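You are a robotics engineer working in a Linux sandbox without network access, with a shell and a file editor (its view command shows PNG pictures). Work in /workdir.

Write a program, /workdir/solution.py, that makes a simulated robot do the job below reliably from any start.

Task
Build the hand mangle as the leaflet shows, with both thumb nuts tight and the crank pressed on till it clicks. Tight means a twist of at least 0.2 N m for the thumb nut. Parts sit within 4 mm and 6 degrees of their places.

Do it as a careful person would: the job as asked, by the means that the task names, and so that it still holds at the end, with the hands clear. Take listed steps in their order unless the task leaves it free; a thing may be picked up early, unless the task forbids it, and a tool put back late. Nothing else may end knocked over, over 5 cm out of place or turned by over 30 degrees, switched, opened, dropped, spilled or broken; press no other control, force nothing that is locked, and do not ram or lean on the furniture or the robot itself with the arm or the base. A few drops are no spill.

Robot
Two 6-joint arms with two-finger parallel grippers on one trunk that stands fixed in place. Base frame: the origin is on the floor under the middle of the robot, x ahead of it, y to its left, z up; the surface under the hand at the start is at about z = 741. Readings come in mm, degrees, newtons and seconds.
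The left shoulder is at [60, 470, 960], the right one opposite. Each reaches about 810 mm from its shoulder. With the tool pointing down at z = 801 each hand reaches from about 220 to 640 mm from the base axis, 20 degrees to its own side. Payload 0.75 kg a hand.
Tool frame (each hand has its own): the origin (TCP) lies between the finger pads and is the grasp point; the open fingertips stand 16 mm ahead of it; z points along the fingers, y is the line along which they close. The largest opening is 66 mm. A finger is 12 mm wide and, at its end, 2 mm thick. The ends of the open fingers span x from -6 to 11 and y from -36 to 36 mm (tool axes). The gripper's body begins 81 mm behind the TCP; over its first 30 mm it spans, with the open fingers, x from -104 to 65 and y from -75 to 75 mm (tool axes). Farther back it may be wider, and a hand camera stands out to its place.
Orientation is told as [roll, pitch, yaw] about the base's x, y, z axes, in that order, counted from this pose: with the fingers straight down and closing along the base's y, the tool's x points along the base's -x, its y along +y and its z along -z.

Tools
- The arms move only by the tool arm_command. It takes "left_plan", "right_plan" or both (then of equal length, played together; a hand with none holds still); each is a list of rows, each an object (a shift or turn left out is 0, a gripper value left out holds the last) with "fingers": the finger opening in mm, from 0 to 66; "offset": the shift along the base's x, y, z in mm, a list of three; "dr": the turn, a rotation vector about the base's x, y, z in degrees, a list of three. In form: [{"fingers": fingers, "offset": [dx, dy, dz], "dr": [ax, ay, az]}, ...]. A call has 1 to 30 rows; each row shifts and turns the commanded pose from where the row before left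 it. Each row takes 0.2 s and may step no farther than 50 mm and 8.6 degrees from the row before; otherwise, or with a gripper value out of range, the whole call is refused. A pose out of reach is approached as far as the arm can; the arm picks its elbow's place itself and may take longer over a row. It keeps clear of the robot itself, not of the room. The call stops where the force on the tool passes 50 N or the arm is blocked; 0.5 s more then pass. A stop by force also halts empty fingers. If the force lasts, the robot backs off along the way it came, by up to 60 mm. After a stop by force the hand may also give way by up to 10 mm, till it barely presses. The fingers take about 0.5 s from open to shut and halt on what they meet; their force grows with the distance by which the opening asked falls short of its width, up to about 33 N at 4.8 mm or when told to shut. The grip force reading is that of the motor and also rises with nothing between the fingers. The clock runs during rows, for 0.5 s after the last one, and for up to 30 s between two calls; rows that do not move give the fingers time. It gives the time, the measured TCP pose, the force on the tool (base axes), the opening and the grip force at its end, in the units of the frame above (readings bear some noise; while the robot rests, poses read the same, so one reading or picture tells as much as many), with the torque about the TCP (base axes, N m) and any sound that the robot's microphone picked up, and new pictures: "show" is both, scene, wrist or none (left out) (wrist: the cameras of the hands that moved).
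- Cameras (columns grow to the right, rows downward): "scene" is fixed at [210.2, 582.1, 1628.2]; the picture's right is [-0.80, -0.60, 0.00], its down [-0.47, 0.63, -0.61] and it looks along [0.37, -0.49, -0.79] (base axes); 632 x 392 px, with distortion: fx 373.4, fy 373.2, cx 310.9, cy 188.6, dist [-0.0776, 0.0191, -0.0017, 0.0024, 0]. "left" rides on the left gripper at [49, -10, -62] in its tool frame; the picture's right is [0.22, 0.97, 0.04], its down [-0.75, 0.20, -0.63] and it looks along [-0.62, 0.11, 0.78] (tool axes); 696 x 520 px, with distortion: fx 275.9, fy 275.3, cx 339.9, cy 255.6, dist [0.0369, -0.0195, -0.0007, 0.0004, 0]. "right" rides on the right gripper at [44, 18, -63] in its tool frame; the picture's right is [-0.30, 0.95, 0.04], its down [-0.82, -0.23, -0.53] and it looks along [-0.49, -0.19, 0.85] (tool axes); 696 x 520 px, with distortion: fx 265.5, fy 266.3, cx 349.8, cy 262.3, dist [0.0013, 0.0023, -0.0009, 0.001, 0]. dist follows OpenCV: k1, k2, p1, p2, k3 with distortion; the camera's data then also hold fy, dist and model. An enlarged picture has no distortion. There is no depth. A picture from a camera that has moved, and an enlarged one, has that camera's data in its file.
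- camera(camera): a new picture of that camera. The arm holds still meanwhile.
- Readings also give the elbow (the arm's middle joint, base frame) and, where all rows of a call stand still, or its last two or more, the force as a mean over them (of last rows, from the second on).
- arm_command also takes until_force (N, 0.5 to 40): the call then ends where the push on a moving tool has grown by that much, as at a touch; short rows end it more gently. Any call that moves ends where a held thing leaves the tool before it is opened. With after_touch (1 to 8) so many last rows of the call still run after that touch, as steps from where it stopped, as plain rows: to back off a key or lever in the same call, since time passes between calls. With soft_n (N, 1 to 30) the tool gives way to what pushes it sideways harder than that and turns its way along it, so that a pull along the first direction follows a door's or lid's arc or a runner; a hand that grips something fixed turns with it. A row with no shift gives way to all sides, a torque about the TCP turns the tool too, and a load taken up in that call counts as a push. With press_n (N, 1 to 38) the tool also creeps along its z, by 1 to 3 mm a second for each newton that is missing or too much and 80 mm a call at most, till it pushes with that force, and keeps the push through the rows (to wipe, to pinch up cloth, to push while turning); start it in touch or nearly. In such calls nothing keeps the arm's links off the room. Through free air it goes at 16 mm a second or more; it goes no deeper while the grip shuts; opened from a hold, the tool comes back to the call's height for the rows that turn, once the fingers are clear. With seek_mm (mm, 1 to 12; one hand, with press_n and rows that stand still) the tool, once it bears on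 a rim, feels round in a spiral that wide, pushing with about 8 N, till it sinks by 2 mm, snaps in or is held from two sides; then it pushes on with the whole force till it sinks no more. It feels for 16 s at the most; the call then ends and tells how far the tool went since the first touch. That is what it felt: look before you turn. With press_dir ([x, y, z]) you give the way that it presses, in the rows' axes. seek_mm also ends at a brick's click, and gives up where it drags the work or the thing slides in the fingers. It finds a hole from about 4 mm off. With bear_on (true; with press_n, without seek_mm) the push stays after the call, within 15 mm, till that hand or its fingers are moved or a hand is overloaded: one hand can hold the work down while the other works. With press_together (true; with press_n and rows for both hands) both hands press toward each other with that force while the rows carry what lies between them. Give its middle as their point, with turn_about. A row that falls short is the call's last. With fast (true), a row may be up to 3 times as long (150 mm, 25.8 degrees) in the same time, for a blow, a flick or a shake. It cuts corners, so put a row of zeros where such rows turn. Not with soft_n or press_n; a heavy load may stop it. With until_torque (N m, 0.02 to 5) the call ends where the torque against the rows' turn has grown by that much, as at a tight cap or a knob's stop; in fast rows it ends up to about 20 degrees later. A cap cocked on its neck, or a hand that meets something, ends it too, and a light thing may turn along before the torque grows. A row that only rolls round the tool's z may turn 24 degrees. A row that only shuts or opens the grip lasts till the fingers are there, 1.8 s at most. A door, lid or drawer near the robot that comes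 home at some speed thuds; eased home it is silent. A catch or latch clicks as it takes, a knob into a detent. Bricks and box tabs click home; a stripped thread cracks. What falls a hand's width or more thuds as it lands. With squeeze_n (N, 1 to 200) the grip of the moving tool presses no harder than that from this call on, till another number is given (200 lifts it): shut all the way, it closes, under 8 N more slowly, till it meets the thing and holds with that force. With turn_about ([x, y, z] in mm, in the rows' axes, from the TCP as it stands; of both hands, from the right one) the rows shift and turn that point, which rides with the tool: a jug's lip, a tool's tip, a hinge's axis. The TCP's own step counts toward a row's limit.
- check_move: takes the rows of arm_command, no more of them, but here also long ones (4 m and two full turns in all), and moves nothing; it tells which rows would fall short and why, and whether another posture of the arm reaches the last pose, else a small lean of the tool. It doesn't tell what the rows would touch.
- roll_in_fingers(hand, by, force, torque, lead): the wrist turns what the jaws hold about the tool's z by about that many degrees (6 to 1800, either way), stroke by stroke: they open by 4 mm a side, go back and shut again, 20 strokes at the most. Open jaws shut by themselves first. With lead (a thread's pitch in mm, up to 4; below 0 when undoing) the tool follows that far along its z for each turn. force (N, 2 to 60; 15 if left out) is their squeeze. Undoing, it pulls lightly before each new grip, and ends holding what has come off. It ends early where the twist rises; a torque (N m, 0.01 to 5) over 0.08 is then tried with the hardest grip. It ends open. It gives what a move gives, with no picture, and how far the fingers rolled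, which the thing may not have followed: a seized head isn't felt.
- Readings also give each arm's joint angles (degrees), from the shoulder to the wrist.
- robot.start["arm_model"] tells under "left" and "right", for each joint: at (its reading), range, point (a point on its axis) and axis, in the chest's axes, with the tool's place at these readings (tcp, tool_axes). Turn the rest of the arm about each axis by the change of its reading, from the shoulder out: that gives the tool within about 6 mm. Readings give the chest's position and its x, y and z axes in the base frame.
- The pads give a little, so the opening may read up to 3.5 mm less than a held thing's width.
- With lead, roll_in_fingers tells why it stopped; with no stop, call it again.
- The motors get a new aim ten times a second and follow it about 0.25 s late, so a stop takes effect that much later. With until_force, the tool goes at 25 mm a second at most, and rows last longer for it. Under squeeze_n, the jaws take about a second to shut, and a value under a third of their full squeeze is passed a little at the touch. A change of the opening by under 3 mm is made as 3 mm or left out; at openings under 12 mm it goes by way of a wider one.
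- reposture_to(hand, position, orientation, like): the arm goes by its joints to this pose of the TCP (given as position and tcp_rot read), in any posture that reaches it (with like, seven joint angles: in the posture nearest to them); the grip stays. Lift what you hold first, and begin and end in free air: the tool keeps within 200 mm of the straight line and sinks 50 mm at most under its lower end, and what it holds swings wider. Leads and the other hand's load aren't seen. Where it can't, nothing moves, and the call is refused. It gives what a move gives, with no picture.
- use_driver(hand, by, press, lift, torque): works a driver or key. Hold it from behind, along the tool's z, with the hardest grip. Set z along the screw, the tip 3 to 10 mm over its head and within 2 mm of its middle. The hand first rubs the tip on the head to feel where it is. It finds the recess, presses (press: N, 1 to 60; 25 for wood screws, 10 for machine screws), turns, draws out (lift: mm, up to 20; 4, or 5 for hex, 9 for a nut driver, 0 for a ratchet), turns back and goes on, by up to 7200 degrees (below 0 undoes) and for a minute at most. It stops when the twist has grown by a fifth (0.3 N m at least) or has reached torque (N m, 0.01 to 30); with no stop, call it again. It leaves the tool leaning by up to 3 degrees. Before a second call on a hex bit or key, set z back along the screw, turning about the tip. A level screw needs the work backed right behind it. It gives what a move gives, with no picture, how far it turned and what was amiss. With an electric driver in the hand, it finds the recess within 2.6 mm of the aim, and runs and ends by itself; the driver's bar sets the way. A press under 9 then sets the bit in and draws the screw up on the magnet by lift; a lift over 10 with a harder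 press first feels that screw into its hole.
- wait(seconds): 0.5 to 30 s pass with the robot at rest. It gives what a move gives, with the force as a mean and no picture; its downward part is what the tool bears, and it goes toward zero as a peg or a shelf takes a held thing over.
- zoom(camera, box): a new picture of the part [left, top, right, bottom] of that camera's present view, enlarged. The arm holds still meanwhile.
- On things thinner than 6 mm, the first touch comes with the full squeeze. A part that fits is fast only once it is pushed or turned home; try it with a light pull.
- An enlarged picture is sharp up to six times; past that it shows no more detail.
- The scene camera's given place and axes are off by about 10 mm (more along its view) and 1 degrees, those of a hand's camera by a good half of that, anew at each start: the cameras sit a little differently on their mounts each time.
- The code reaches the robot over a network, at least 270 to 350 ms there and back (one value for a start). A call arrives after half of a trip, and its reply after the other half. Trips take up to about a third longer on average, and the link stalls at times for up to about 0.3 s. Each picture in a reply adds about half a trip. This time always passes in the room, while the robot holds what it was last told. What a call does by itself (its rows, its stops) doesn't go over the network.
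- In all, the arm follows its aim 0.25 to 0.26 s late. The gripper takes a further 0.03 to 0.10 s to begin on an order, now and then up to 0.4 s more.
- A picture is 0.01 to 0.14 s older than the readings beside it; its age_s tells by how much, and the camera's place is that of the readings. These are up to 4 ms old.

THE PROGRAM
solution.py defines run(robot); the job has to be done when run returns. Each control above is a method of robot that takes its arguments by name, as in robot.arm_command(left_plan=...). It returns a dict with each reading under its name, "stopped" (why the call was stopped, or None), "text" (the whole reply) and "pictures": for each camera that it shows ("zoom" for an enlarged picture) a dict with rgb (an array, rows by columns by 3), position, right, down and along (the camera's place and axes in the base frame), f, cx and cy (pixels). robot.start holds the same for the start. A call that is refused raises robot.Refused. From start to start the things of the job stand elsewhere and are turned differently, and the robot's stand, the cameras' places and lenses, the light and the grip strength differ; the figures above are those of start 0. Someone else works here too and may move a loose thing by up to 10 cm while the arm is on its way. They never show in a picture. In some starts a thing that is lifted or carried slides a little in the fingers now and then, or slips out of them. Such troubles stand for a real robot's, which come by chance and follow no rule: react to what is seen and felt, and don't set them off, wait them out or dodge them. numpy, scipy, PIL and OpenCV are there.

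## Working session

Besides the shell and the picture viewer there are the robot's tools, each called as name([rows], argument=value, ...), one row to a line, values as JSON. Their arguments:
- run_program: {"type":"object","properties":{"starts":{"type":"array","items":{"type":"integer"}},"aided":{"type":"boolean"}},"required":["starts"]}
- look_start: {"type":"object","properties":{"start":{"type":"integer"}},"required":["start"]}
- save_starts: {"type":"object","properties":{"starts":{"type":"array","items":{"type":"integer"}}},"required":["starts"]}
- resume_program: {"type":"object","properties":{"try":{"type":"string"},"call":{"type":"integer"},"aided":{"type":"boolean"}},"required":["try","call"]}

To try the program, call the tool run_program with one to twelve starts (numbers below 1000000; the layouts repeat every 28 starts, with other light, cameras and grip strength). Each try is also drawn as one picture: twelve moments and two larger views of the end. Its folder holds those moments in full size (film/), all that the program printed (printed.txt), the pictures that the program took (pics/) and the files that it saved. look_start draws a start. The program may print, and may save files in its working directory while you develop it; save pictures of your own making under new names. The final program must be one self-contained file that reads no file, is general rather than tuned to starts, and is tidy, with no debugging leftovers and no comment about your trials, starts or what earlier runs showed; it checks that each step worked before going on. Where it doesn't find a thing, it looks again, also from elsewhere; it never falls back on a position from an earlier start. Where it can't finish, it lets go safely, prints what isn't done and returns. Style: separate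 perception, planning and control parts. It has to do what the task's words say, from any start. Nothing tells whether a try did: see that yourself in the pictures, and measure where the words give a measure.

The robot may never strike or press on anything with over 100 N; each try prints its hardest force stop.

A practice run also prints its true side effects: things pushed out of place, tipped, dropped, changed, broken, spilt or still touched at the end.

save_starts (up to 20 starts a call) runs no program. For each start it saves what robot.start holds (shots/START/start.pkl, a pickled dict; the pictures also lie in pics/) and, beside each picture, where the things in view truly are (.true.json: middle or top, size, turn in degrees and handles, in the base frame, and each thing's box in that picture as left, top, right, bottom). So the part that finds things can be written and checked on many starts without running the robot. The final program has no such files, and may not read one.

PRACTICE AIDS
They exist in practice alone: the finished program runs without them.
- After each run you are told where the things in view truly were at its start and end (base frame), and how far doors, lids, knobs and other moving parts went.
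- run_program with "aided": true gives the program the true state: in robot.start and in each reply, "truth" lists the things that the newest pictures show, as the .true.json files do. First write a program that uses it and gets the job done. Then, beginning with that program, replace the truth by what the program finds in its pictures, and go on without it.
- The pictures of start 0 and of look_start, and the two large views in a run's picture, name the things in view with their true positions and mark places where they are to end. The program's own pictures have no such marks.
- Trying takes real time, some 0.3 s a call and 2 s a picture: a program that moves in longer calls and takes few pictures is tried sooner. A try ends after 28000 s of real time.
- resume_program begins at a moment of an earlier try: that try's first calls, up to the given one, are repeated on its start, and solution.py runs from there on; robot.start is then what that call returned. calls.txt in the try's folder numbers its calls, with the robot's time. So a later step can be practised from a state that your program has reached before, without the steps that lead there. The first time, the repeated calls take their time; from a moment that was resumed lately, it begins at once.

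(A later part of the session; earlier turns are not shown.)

View /workdir/m.png

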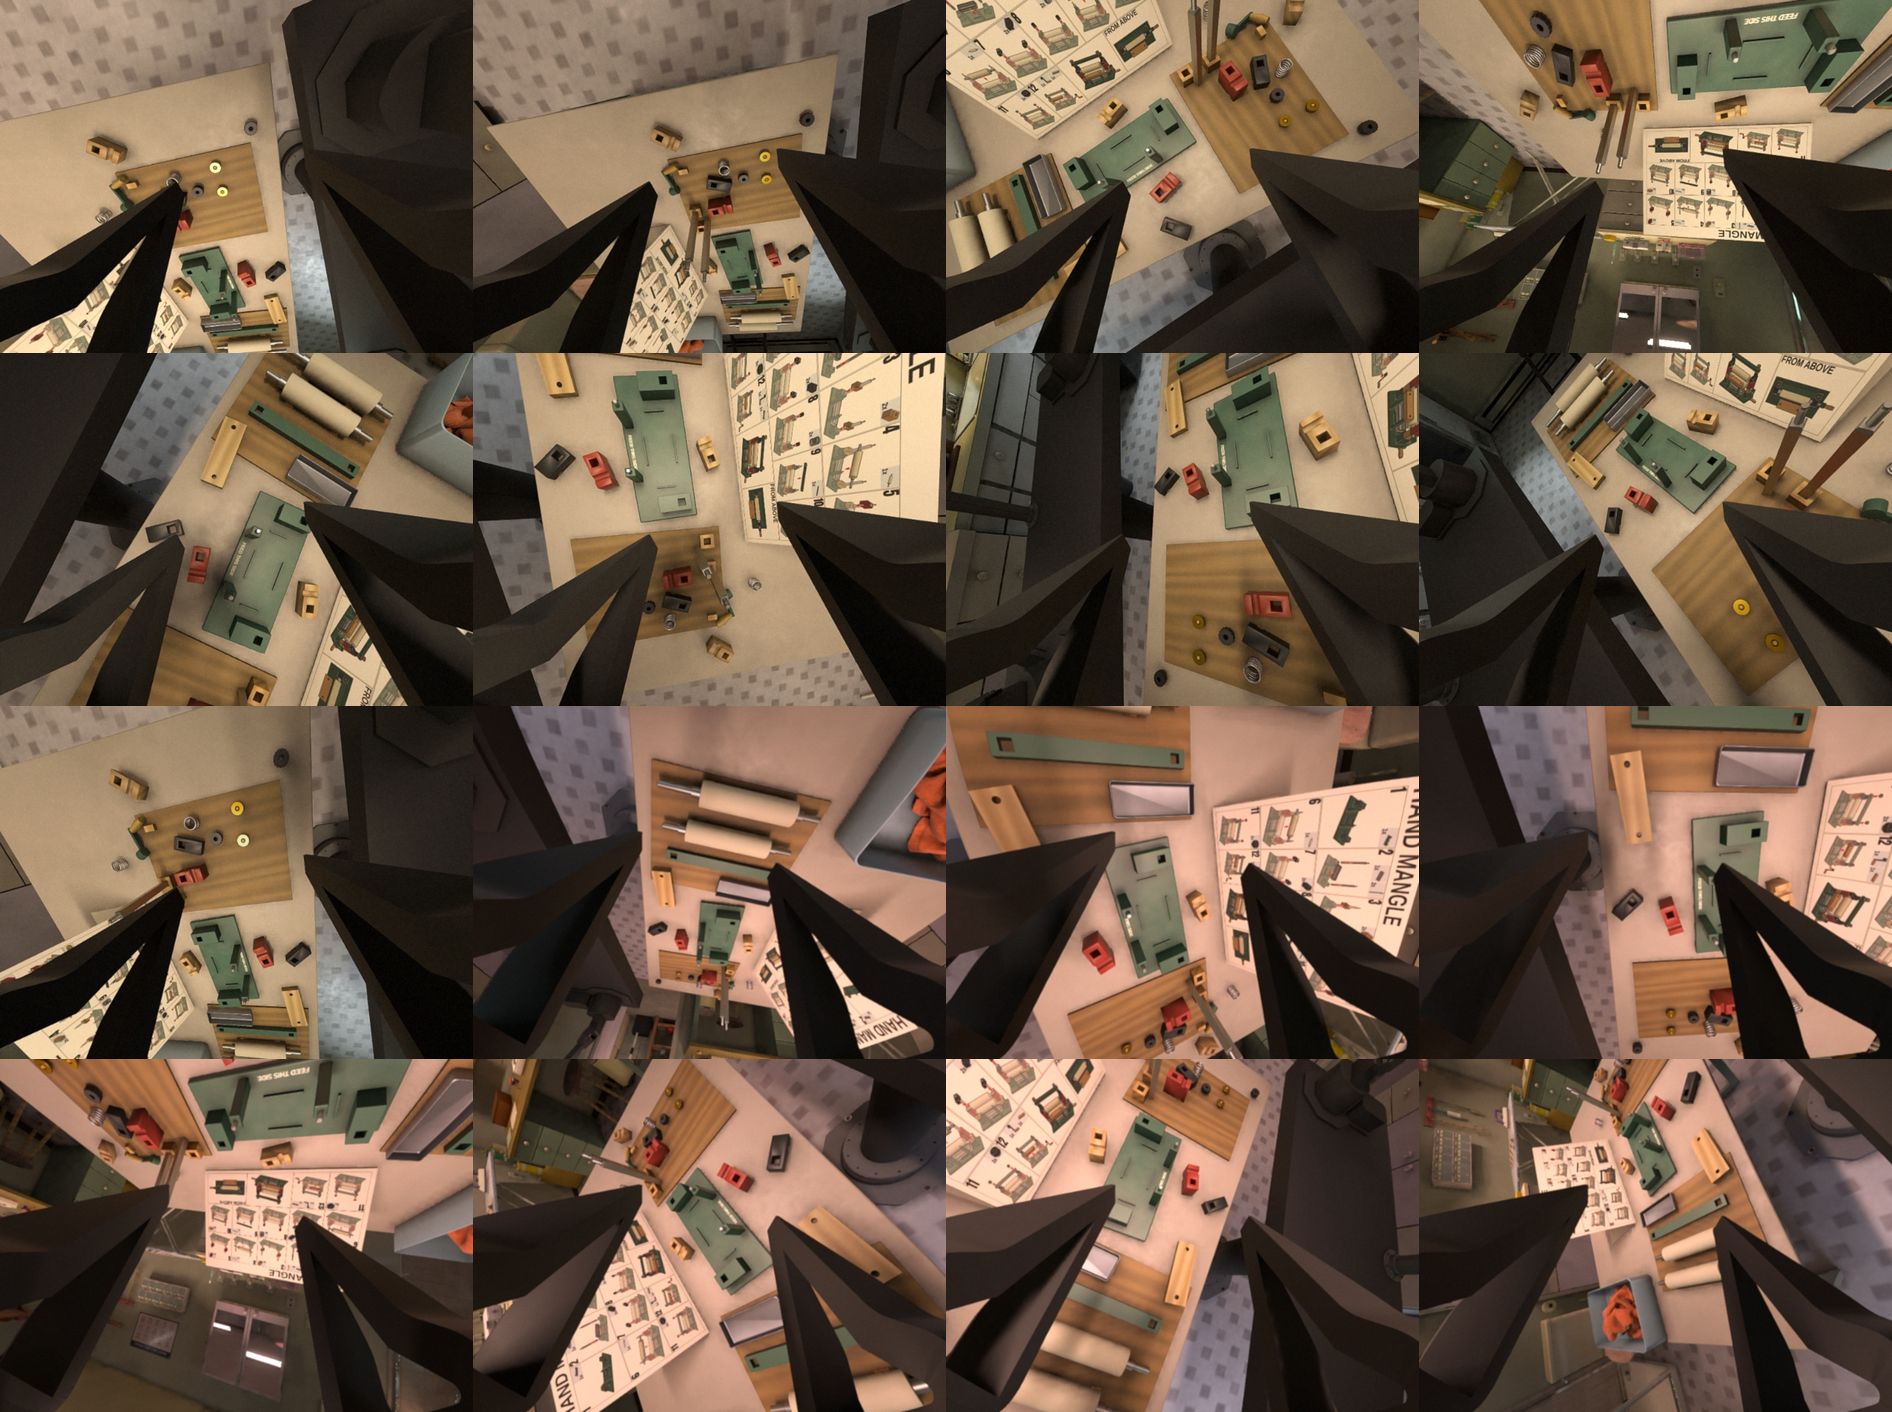

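run_program(starts=[1,2,3,5,6,8,13,15,18], aided=true)

```text
start 1: the program ran to its end; ended at 92 s after 70 calls; force stops 0; side effects: none; picture: runs/016_start1/film.png
truly, at the start (base frame, mm): mangle base middle [594.0, 32.0, 784.0], turned -111.0 degrees; drip pan middle [681.0, 245.0, 751.0], turned -177.0 degrees; feed shelf middle [457.0, 186.0, 748.0], turned -105.0 degrees; top bar middle [605.0, 312.0, 748.0], turned -175.0 degrees; long axle roller middle [577.0, 380.0, 763.0], turned -87.0 degrees; short axle roller middle [587.0, 456.0, 763.0], turned -87.0 degrees; square post middle [673.0, -230.0, 839.0], turned 86.0 degrees; beech bearing middle [473.0, 57.0, 752.0], turned -148.0 degrees; red bearing middle [577.0, -299.0, 763.0], turned -169.0 degrees; black bearing middle [636.0, -521.0, 747.0], turned 159.0 degrees; pressure spring middle [516.0, -309.0, 755.0], turned -6.0 degrees; thick washer middle [444.0, -313.0, 751.0], turned 67.0 degrees; square post middle [659.0, -294.0, 839.0], turned 69.0 degrees; beech bearing middle [698.0, -394.0, 755.0], turned 84.0 degrees; red bearing middle [604.0, -192.0, 763.0], turned -122.0 degrees; black bearing middle [438.0, -35.0, 747.0], turned 120.0 degrees
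truly, at the end (base frame, mm): mangle base middle [594.0, 32.0, 784.0], turned -111.0 degrees; drip pan middle [681.0, 245.0, 751.0], turned -177.0 degrees; feed shelf middle [457.0, 186.0, 748.0], turned -105.0 degrees; top bar middle [605.0, 312.0, 748.0], turned -175.0 degrees; long axle roller middle [577.0, 380.0, 763.0], turned -87.0 degrees; short axle roller middle [587.0, 456.0, 763.0], turned -87.0 degrees; square post middle [673.0, -230.0, 839.0], turned 86.0 degrees; beech bearing middle [473.0, 57.0, 752.0], turned -148.0 degrees; red bearing middle [577.0, -299.0, 763.0], turned -169.0 degrees; black bearing middle [636.0, -521.0, 747.0], turned 159.0 degrees; pressure spring middle [516.0, -309.0, 755.0], turned -6.0 degrees; thick washer middle [444.0, -313.0, 751.0], turned 67.0 degrees; square post middle [659.0, -294.0, 839.0], turned 69.0 degrees; beech bearing middle [698.0, -394.0, 755.0], turned 84.0 degrees; red bearing middle [604.0, -192.0, 763.0], turned -122.0 degrees; black bearing middle [438.0, -35.0, 747.0], turned 120.0 degrees

start 2: the program ran to its end; ended at 92 s after 70 calls; force stops 0; side effects: none; picture: runs/016_start2/film.png
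truly, at the start (base frame, mm): mangle base middle [539.0, -49.0, 789.0], turned -99.0 degrees; drip pan middle [596.0, 171.0, 757.0], turned 175.0 degrees; feed shelf middle [367.0, 31.0, 748.0], turned 154.0 degrees; top bar middle [512.0, 233.0, 754.0], turned 176.0 degrees; long axle roller middle [529.0, 393.0, 769.0], turned 85.0 degrees; short axle roller middle [521.0, 318.0, 769.0], turned 85.0 degrees; square post middle [552.0, -264.0, 844.0], turned 88.0 degrees; beech bearing middle [681.0, -395.0, 757.0], turned -162.0 degrees; red bearing middle [463.0, -319.0, 769.0], turned 58.0 degrees; black bearing middle [469.0, -234.0, 758.0], turned 104.0 degrees; pressure spring middle [360.0, -325.0, 761.0], turned 144.0 degrees; thick washer middle [366.0, -383.0, 757.0], turned -93.0 degrees; square post middle [548.0, -315.0, 844.0], turned 79.0 degrees; beech bearing middle [418.0, -577.0, 757.0], turned 28.0 degrees; red bearing middle [328.0, -127.0, 763.0], turned 148.0 degrees; black bearing middle [398.0, -110.0, 752.0], turned -167.0 degrees
truly, at the end (base frame, mm): mangle base middle [539.0, -49.0, 789.0], turned -99.0 degrees; drip pan middle [596.0, 171.0, 757.0], turned 175.0 degrees; feed shelf middle [367.0, 31.0, 748.0], turned 154.0 degrees; top bar middle [512.0, 233.0, 754.0], turned 176.0 degrees; long axle roller middle [529.0, 393.0, 769.0], turned 85.0 degrees; short axle roller middle [521.0, 318.0, 769.0], turned 85.0 degrees; square post middle [552.0, -264.0, 844.0], turned 88.0 degrees; beech bearing middle [681.0, -395.0, 757.0], turned -162.0 degrees; red bearing middle [463.0, -319.0, 769.0], turned 58.0 degrees; black bearing middle [469.0, -234.0, 758.0], turned 104.0 degrees; pressure spring middle [360.0, -325.0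, 761.0], turned 144.0 degrees; thick washer middle [366.0, -383.0, 757.0], turned -93.0 degrees; square post middle [548.0, -315.0, 844.0], turned 79.0 degrees; beech bearing middle [418.0, -577.0, 757.0], turned 28.0 degrees; red bearing middle [328.0, -127.0, 763.0], turned 148.0 degrees; black bearing middle [398.0, -110.0, 752.0], turned -167.0 degrees

start 3: the program ran to its end; ended at 84 s after 70 calls; force stops 0; side effects: none; picture: runs/016_start3/film.png
truly, at the start (base frame, mm): mangle base middle [547.0, -62.0, 782.0], turned -91.0 degrees; drip pan middle [351.0, 16.0, 744.0], turned -46.0 degrees; feed shelf middle [364.0, 205.0, 747.0], turned 171.0 degrees; top bar middle [431.0, 256.0, 747.0], turned 170.0 degrees; long axle roller middle [450.0, 328.0, 762.0], turned 89.0 degrees; short axle roller middle [453.0, 403.0, 762.0], turned 89.0 degrees; square post middle [645.0, -261.0, 837.0], turned -92.0 degrees; beech bearing middle [720.0, -464.0, 754.0], turned 112.0 degrees; red bearing middle [580.0, -315.0, 762.0], turned 78.0 degrees; black bearing middle [419.0, -138.0, 745.0], turned 7.0 degrees; pressure spring middle [518.0, -392.0, 754.0], turned 43.0 degrees; thick washer middle [456.0, -413.0, 750.0], turned -82.0 degrees; square post middle [652.0, -326.0, 837.0], turned -75.0 degrees; beech bearing middle [331.0, -329.0, 750.0], turned -166.0 degrees; red bearing middle [351.0, -126.0, 756.0], turned 177.0 degrees; black bearing middle [474.0, -337.0, 751.0], turned -143.0 degrees
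truly, at the end (base frame, mm): mangle base middle [547.0, -62.0, 782.0], turned -91.0 degrees; drip pan middle [351.0, 16.0, 744.0], turned -46.0 degrees; feed shelf middle [364.0, 205.0, 747.0], turned 171.0 degrees; top bar middle [431.0, 256.0, 747.0], turned 170.0 degrees; long axle roller middle [450.0, 328.0, 762.0], turned 89.0 degrees; short axle roller middle [453.0, 403.0, 762.0], turned 89.0 degrees; square post middle [645.0, -261.0, 837.0], turned -92.0 degrees; beech bearing middle [720.0, -464.0, 754.0], turned 112.0 degrees; red bearing middle [580.0, -315.0, 762.0], turned 78.0 degrees; black bearing middle [419.0, -138.0, 745.0], turned 7.0 degrees; pressure spring middle [518.0, -392.0, 754.0], turned 43.0 degrees; thick washer middle [456.0, -413.0, 750.0], turned -82.0 degrees; square post middle [652.0, -326.0, 837.0], turned -75.0 degrees; beech bearing middle [331.0, -329.0, 750.0], turned -166.0 degrees; red bearing middle [351.0, -126.0, 756.0], turned 177.0 degrees; black bearing middle [474.0, -337.0, 751.0], turned -143.0 degrees

start 5: the program ran to its end; ended at 86 s after 70 calls; force stops 0; side effects: none; picture: runs/016_start5/film.png
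truly, at the start (base frame, mm): mangle base middle [520.0, 30.0, 791.0], turned -92.0 degrees; drip pan middle [609.0, 250.0, 759.0], turned -9.0 degrees; feed shelf middle [404.0, 223.0, 756.0], turned -94.0 degrees; top bar middle [527.0, 331.0, 756.0], turned -176.0 degrees; long axle roller middle [535.0, 467.0, 771.0], turned 88.0 degrees; short axle roller middle [530.0, 392.0, 771.0], turned 88.0 degrees; square post middle [571.0, -212.0, 846.0], turned 154.0 degrees; beech bearing middle [308.0, -236.0, 765.0], turned -156.0 degrees; red bearing middle [491.0, -268.0, 771.0], turned 62.0 degrees; black bearing middle [394.0, -4.0, 754.0], turned -29.0 degrees; pressure spring middle [426.0, -311.0, 763.0], turned 126.0 degrees; thick washer middle [367.0, -299.0, 759.0], turned 82.0 degrees; square post middle [552.0, -267.0, 846.0], turned 16.0 degrees; beech bearing middle [266.0, -310.0, 764.0], turned -99.0 degrees; red bearing middle [547.0, -430.0, 769.0], turned -47.0 degrees; black bearing middle [306.0, -391.0, 760.0], turned 155.0 degrees
truly, at the end (base frame, mm): mangle base middle [520.0, 30.0, 791.0], turned -92.0 degrees; drip pan middle [609.0, 250.0, 759.0], turned -9.0 degrees; feed shelf middle [404.0, 223.0, 756.0], turned -94.0 degrees; top bar middle [527.0, 331.0, 756.0], turned -176.0 degrees; long axle roller middle [535.0, 467.0, 771.0], turned 88.0 degrees; short axle roller middle [530.0, 392.0, 771.0], turned 88.0 degrees; square post middle [571.0, -212.0, 846.0], turned 154.0 degrees; beech bearing middle [308.0, -236.0, 765.0], turned -156.0 degrees; red bearing middle [491.0, -268.0, 771.0], turned 62.0 degrees; black bearing middle [394.0, -4.0, 754.0], turned -29.0 degrees; pressure spring middle [426.0, -311.0,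 763.0], turned 126.0 degrees; thick washer middle [367.0, -299.0, 759.0], turned 82.0 degrees; square post middle [552.0, -267.0, 846.0], turned 16.0 degrees; beech bearing middle [266.0, -310.0, 764.0], turned -99.0 degrees; red bearing middle [547.0, -430.0, 769.0], turned -47.0 degrees; black bearing middle [306.0, -391.0, 760.0], turned 155.0 degrees

start 6: the program ran to its end; ended at 89 s after 70 calls; force stops 0; side effects: none; picture: runs/016_start6/film.png
truly, at the start (base frame, mm): mangle base middle [513.0, 15.0, 789.0], turned -99.0 degrees; drip pan middle [554.0, 240.0, 757.0], turned -178.0 degrees; feed shelf middle [311.0, 158.0, 752.0], turned -75.0 degrees; top bar middle [469.0, 317.0, 754.0], turned 180.0 degrees; long axle roller middle [461.0, 451.0, 769.0], turned 92.0 degrees; short axle roller middle [462.0, 376.0, 769.0], turned 92.0 degrees; square post middle [622.0, -194.0, 844.0], turned -168.0 degrees; beech bearing middle [476.0, -498.0, 757.0], turned 80.0 degrees; red bearing middle [541.0, -279.0, 769.0], turned -112.0 degrees; black bearing middle [432.0, -273.0, 758.0], turned -80.0 degrees; pressure spring middle [483.0, -319.0, 761.0], turned -160.0 degrees; thick washer middle [424.0, -334.0, 757.0], turned -87.0 degrees; square post middle [626.0, -259.0, 844.0], turned -6.0 degrees; beech bearing middle [607.0, -481.0, 757.0], turned -68.0 degrees; red bearing middle [595.0, -356.0, 769.0], turned 45.0 degrees; black bearing middle [330.0, -186.0, 758.0], turned -138.0 degrees
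truly, at the end (base frame, mm): mangle base middle [513.0, 15.0, 789.0], turned -99.0 degrees; drip pan middle [554.0, 240.0, 757.0], turned -178.0 degrees; feed shelf middle [311.0, 158.0, 752.0], turned -75.0 degrees; top bar middle [469.0, 317.0, 754.0], turned 180.0 degrees; long axle roller middle [461.0, 451.0, 769.0], turned 92.0 degrees; short axle roller middle [462.0, 376.0, 769.0], turned 92.0 degrees; square post middle [622.0, -194.0, 844.0], turned -168.0 degrees; beech bearing middle [476.0, -498.0, 757.0], turned 80.0 degrees; red bearing middle [541.0, -279.0, 769.0], turned -112.0 degrees; black bearing middle [432.0, -273.0, 758.0], turned -80.0 degrees; pressure spring middle [483.0, -319.0, 761.0], turned -160.0 degrees; thick washer middle [424.0, -334.0, 757.0], turned -87.0 degrees; square post middle [626.0, -259.0, 844.0], turned -6.0 degrees; beech bearing middle [607.0, -481.0, 757.0], turned -68.0 degrees; red bearing middle [595.0, -356.0, 769.0], turned 45.0 degrees; black bearing middle [330.0, -186.0, 758.0], turned -138.0 degrees

start 8: the program ran to its end; ended at 88 s after 70 calls; force stops 0; side effects: none; picture: runs/016_start8/film.png
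truly, at the start (base frame, mm): mangle base middle [482.0, -149.0, 779.0], turned -108.0 degrees; drip pan middle [589.0, 72.0, 747.0], turned 170.0 degrees; feed shelf middle [396.0, 74.0, 744.0], turned -45.0 degrees; top bar middle [517.0, 152.0, 744.0], turned 173.0 degrees; long axle roller middle [557.0, 296.0, 759.0], turned 80.0 degrees; short axle roller middle [543.0, 222.0, 759.0], turned 80.0 degrees; square post middle [552.0, -390.0, 834.0], turned 70.0 degrees; beech bearing middle [455.0, -344.0, 753.0], turned 96.0 degrees; red bearing middle [434.0, -420.0, 759.0], turned -112.0 degrees; black bearing middle [214.0, -464.0, 748.0], turned 158.0 degrees; pressure spring middle [348.0, -483.0, 751.0], turned -5.0 degrees; thick washer middle [314.0, -442.0, 747.0], turned -116.0 degrees; square post middle [529.0, -451.0, 834.0], turned 70.0 degrees; beech bearing middle [522.0, -612.0, 751.0], turned 132.0 degrees; red bearing middle [606.0, -148.0, 753.0], turned -36.0 degrees; black bearing middle [322.0, -609.0, 742.0], turned 159.0 degrees
truly, at the end (base frame, mm): mangle base middle [482.0, -149.0, 779.0], turned -108.0 degrees; drip pan middle [589.0, 72.0, 747.0], turned 170.0 degrees; feed shelf middle [396.0, 74.0, 744.0], turned -45.0 degrees; top bar middle [517.0, 152.0, 744.0], turned 173.0 degrees; long axle roller middle [557.0, 296.0, 759.0], turned 80.0 degrees; short axle roller middle [543.0, 222.0, 759.0], turned 80.0 degrees; square post middle [552.0, -390.0, 834.0], turned 70.0 degrees; beech bearing middle [455.0, -344.0, 753.0], turned 96.0 degrees; red bearing middle [434.0, -420.0, 759.0], turned -112.0 degrees; black bearing middle [214.0, -464.0, 748.0], turned 158.0 degrees; pressure spring middle [348.0, -483.0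, 751.0], turned -5.0 degrees; thick washer middle [314.0, -442.0, 747.0], turned -116.0 degrees; square post middle [529.0, -451.0, 834.0], turned 70.0 degrees; beech bearing middle [522.0, -612.0, 751.0], turned 132.0 degrees; red bearing middle [606.0, -148.0, 753.0], turned -36.0 degrees; black bearing middle [322.0, -609.0, 742.0], turned 159.0 degrees

start 13: the program ran to its end; ended at 85 s after 70 calls; force stops 0; side effects: none; picture: runs/016_start13/film.png
truly, at the start (base frame, mm): mangle base middle [557.0, 55.0, 792.0], turned -96.0 degrees; drip pan middle [656.0, 246.0, 760.0], turned 168.0 degrees; feed shelf middle [402.0, 117.0, 751.0], turned -47.0 degrees; top bar middle [594.0, 326.0, 757.0], turned 167.0 degrees; long axle roller middle [610.0, 399.0, 772.0], turned 77.0 degrees; short axle roller middle [628.0, 472.0, 772.0], turned 77.0 degrees; square post middle [595.0, -184.0, 847.0], turned -22.0 degrees; beech bearing middle [710.0, -370.0, 760.0], turned -56.0 degrees; red bearing middle [510.0, -208.0, 772.0], turned -166.0 degrees; black bearing middle [261.0, -339.0, 761.0], turned 113.0 degrees; pressure spring middle [405.0, -262.0, 764.0], turned 120.0 degrees; thick washer middle [365.0, -263.0, 760.0], turned 75.0 degrees; square post middle [572.0, -276.0, 847.0], turned 151.0 degrees; beech bearing middle [428.0, -142.0, 766.0], turned -82.0 degrees; red bearing middle [342.0, 8.0, 766.0], turned 27.0 degrees; black bearing middle [493.0, -305.0, 761.0], turned 40.0 degrees
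truly, at the end (base frame, mm): mangle base middle [557.0, 55.0, 792.0], turned -96.0 degrees; drip pan middle [656.0, 246.0, 760.0], turned 168.0 degrees; feed shelf middle [402.0, 117.0, 751.0], turned -47.0 degrees; top bar middle [594.0, 326.0, 757.0], turned 167.0 degrees; long axle roller middle [610.0, 399.0, 772.0], turned 77.0 degrees; short axle roller middle [628.0, 472.0, 772.0], turned 77.0 degrees; square post middle [595.0, -184.0, 847.0], turned -22.0 degrees; beech bearing middle [710.0, -370.0, 760.0], turned -56.0 degrees; red bearing middle [510.0, -208.0, 772.0], turned -166.0 degrees; black bearing middle [261.0, -339.0, 761.0], turned 113.0 degrees; pressure spring middle [405.0, -262.0, 764.0], turned 120.0 degrees; thick washer middle [365.0, -263.0, 760.0], turned 75.0 degrees; square post middle [572.0, -276.0, 847.0], turned 151.0 degrees; beech bearing middle [428.0, -142.0, 766.0], turned -82.0 degrees; red bearing middle [342.0, 8.0, 766.0], turned 27.0 degrees; black bearing middle [493.0, -305.0, 761.0], turned 40.0 degrees

start 15: the program ran to its end; ended at 87 s after 70 calls; force stops 0; side effects: none; picture: runs/016_start15/film.png
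truly, at the start (base frame, mm): mangle base middle [514.0, -31.0, 796.0], turned -68.0 degrees; drip pan middle [541.0, 203.0, 764.0], turned -164.0 degrees; feed shelf middle [379.0, 163.0, 761.0], turned -161.0 degrees; top bar middle [425.0, 242.0, 761.0], turned -161.0 degrees; long axle roller middle [399.0, 387.0, 776.0], turned 106.0 degrees; short axle roller middle [418.0, 314.0, 776.0], turned 106.0 degrees; square post middle [617.0, -197.0, 851.0], turned -161.0 degrees; beech bearing middle [292.0, 38.0, 764.0], turned 125.0 degrees; red bearing middle [527.0, -312.0, 776.0], turned -106.0 degrees; black bearing middle [380.0, -483.0, 765.0], turned -85.0 degrees; pressure spring middle [491.0, -397.0, 768.0], turned 167.0 degrees; thick washer middle [444.0, -402.0, 764.0], turned -77.0 degrees; square post middle [626.0, -287.0, 851.0], turned -157.0 degrees; beech bearing middle [757.0, -288.0, 764.0], turned 151.0 degrees; red bearing middle [483.0, -591.0, 770.0], turned -69.0 degrees; black bearing middle [609.0, -518.0, 759.0], turned -15.0 degrees
truly, at the end (base frame, mm): mangle base middle [514.0, -31.0, 796.0], turned -68.0 degrees; drip pan middle [541.0, 203.0, 764.0], turned -164.0 degrees; feed shelf middle [379.0, 163.0, 761.0], turned -161.0 degrees; top bar middle [425.0, 242.0, 761.0], turned -161.0 degrees; long axle roller middle [399.0, 387.0, 776.0], turned 106.0 degrees; short axle roller middle [418.0, 314.0, 776.0], turned 106.0 degrees; square post middle [617.0, -197.0, 851.0], turned -161.0 degrees; beech bearing middle [292.0, 38.0, 764.0], turned 125.0 degrees; red bearing middle [527.0, -312.0, 776.0], turned -106.0 degrees; black bearing middle [380.0, -483.0, 765.0], turned -85.0 degrees; pressure spring middle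 [491.0, -397.0, 768.0], turned 167.0 degrees; thick washer middle [444.0, -402.0, 764.0], turned -77.0 degrees; square post middle [626.0, -287.0, 851.0], turned -157.0 degrees; beech bearing middle [757.0, -288.0, 764.0], turned 151.0 degrees; red bearing middle [483.0, -591.0, 770.0], turned -69.0 degrees; black bearing middle [609.0, -518.0, 759.0], turned -15.0 degrees

start 18: the program ran to its end; ended at 85 s after 70 calls; force stops 0; side effects: none; picture: runs/016_start18/film.png
truly, at the start (base frame, mm): mangle base middle [466.0, 59.0, 796.0], turned -86.0 degrees; drip pan middle [515.0, 298.0, 763.0], turned -173.0 degrees; feed shelf middle [294.0, 199.0, 759.0], turned -68.0 degrees; top bar middle [422.0, 360.0, 760.0], turned -166.0 degrees; long axle roller middle [407.0, 415.0, 775.0], turned -82.0 degrees; short axle roller middle [399.0, 490.0, 775.0], turned -82.0 degrees; square post middle [578.0, -162.0, 851.0], turned 93.0 degrees; beech bearing middle [640.0, -303.0, 767.0], turned 13.0 degrees; red bearing middle [480.0, -245.0, 775.0], turned -92.0 degrees; black bearing middle [501.0, -164.0, 765.0], turned 56.0 degrees; pressure spring middle [447.0, -291.0, 767.0], turned 57.0 degrees; thick washer middle [380.0, -305.0, 763.0], turned 114.0 degrees; square post middle [581.0, -227.0, 851.0], turned 7.0 degrees; beech bearing middle [472.0, -452.0, 764.0], turned 168.0 degrees; red bearing middle [325.0, 50.0, 769.0], turned -70.0 degrees; black bearing middle [300.0, -90.0, 759.0], turned -67.0 degrees
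truly, at the end (base frame, mm): mangle base middle [466.0, 59.0, 796.0], turned -86.0 degrees; drip pan middle [515.0, 298.0, 763.0], turned -173.0 degrees; feed shelf middle [294.0, 199.0, 759.0], turned -68.0 degrees; top bar middle [422.0, 360.0, 760.0], turned -166.0 degrees; long axle roller middle [407.0, 415.0, 775.0], turned -82.0 degrees; short axle roller middle [399.0, 490.0, 775.0], turned -82.0 degrees; square post middle [578.0, -162.0, 851.0], turned 93.0 degrees; beech bearing middle [640.0, -303.0, 767.0], turned 13.0 degrees; red bearing middle [480.0, -245.0, 775.0], turned -92.0 degrees; black bearing middle [501.0, -164.0, 765.0], turned 56.0 degrees; pressure spring middle [447.0, -291.0, 767.0], turned 57.0 degrees; thick washer middle [380.0, -305.0, 763.0], turned 114.0 degrees; square post middle [581.0, -227.0, 851.0], turned 7.0 degrees; beech bearing middle [472.0, -452.0, 764.0], turned 168.0 degrees; red bearing middle [325.0, 50.0, 769.0], turned -70.0 degrees; black bearing middle [300.0, -90.0, 759.0], turned -67.0 degrees
```

```bash
ls -la /workdir/runs/016_start1
```

```text
total 10640
drwxr-xr-x  4 agent agent    4096 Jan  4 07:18 .
drwxr-xr-x 39 agent agent    4096 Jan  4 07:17 ..
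-rw-r--r--  1 agent agent    1219 Jan  1  1970 calls.txt
-rw-r--r--  1 agent agent 9435427 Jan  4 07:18 data.pkl
drwxr-xr-x  2 agent agent    4096 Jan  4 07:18 film
-rw-r--r--  1 agent agent 1413219 Jan  1  1970 film.png
drwxr-xr-x  2 agent agent    4096 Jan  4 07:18 pics
-rw-r--r--  1 agent agent       0 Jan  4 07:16 printed.txt
-rw-r--r--  1 agent agent   19616 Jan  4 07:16 solution.py
```

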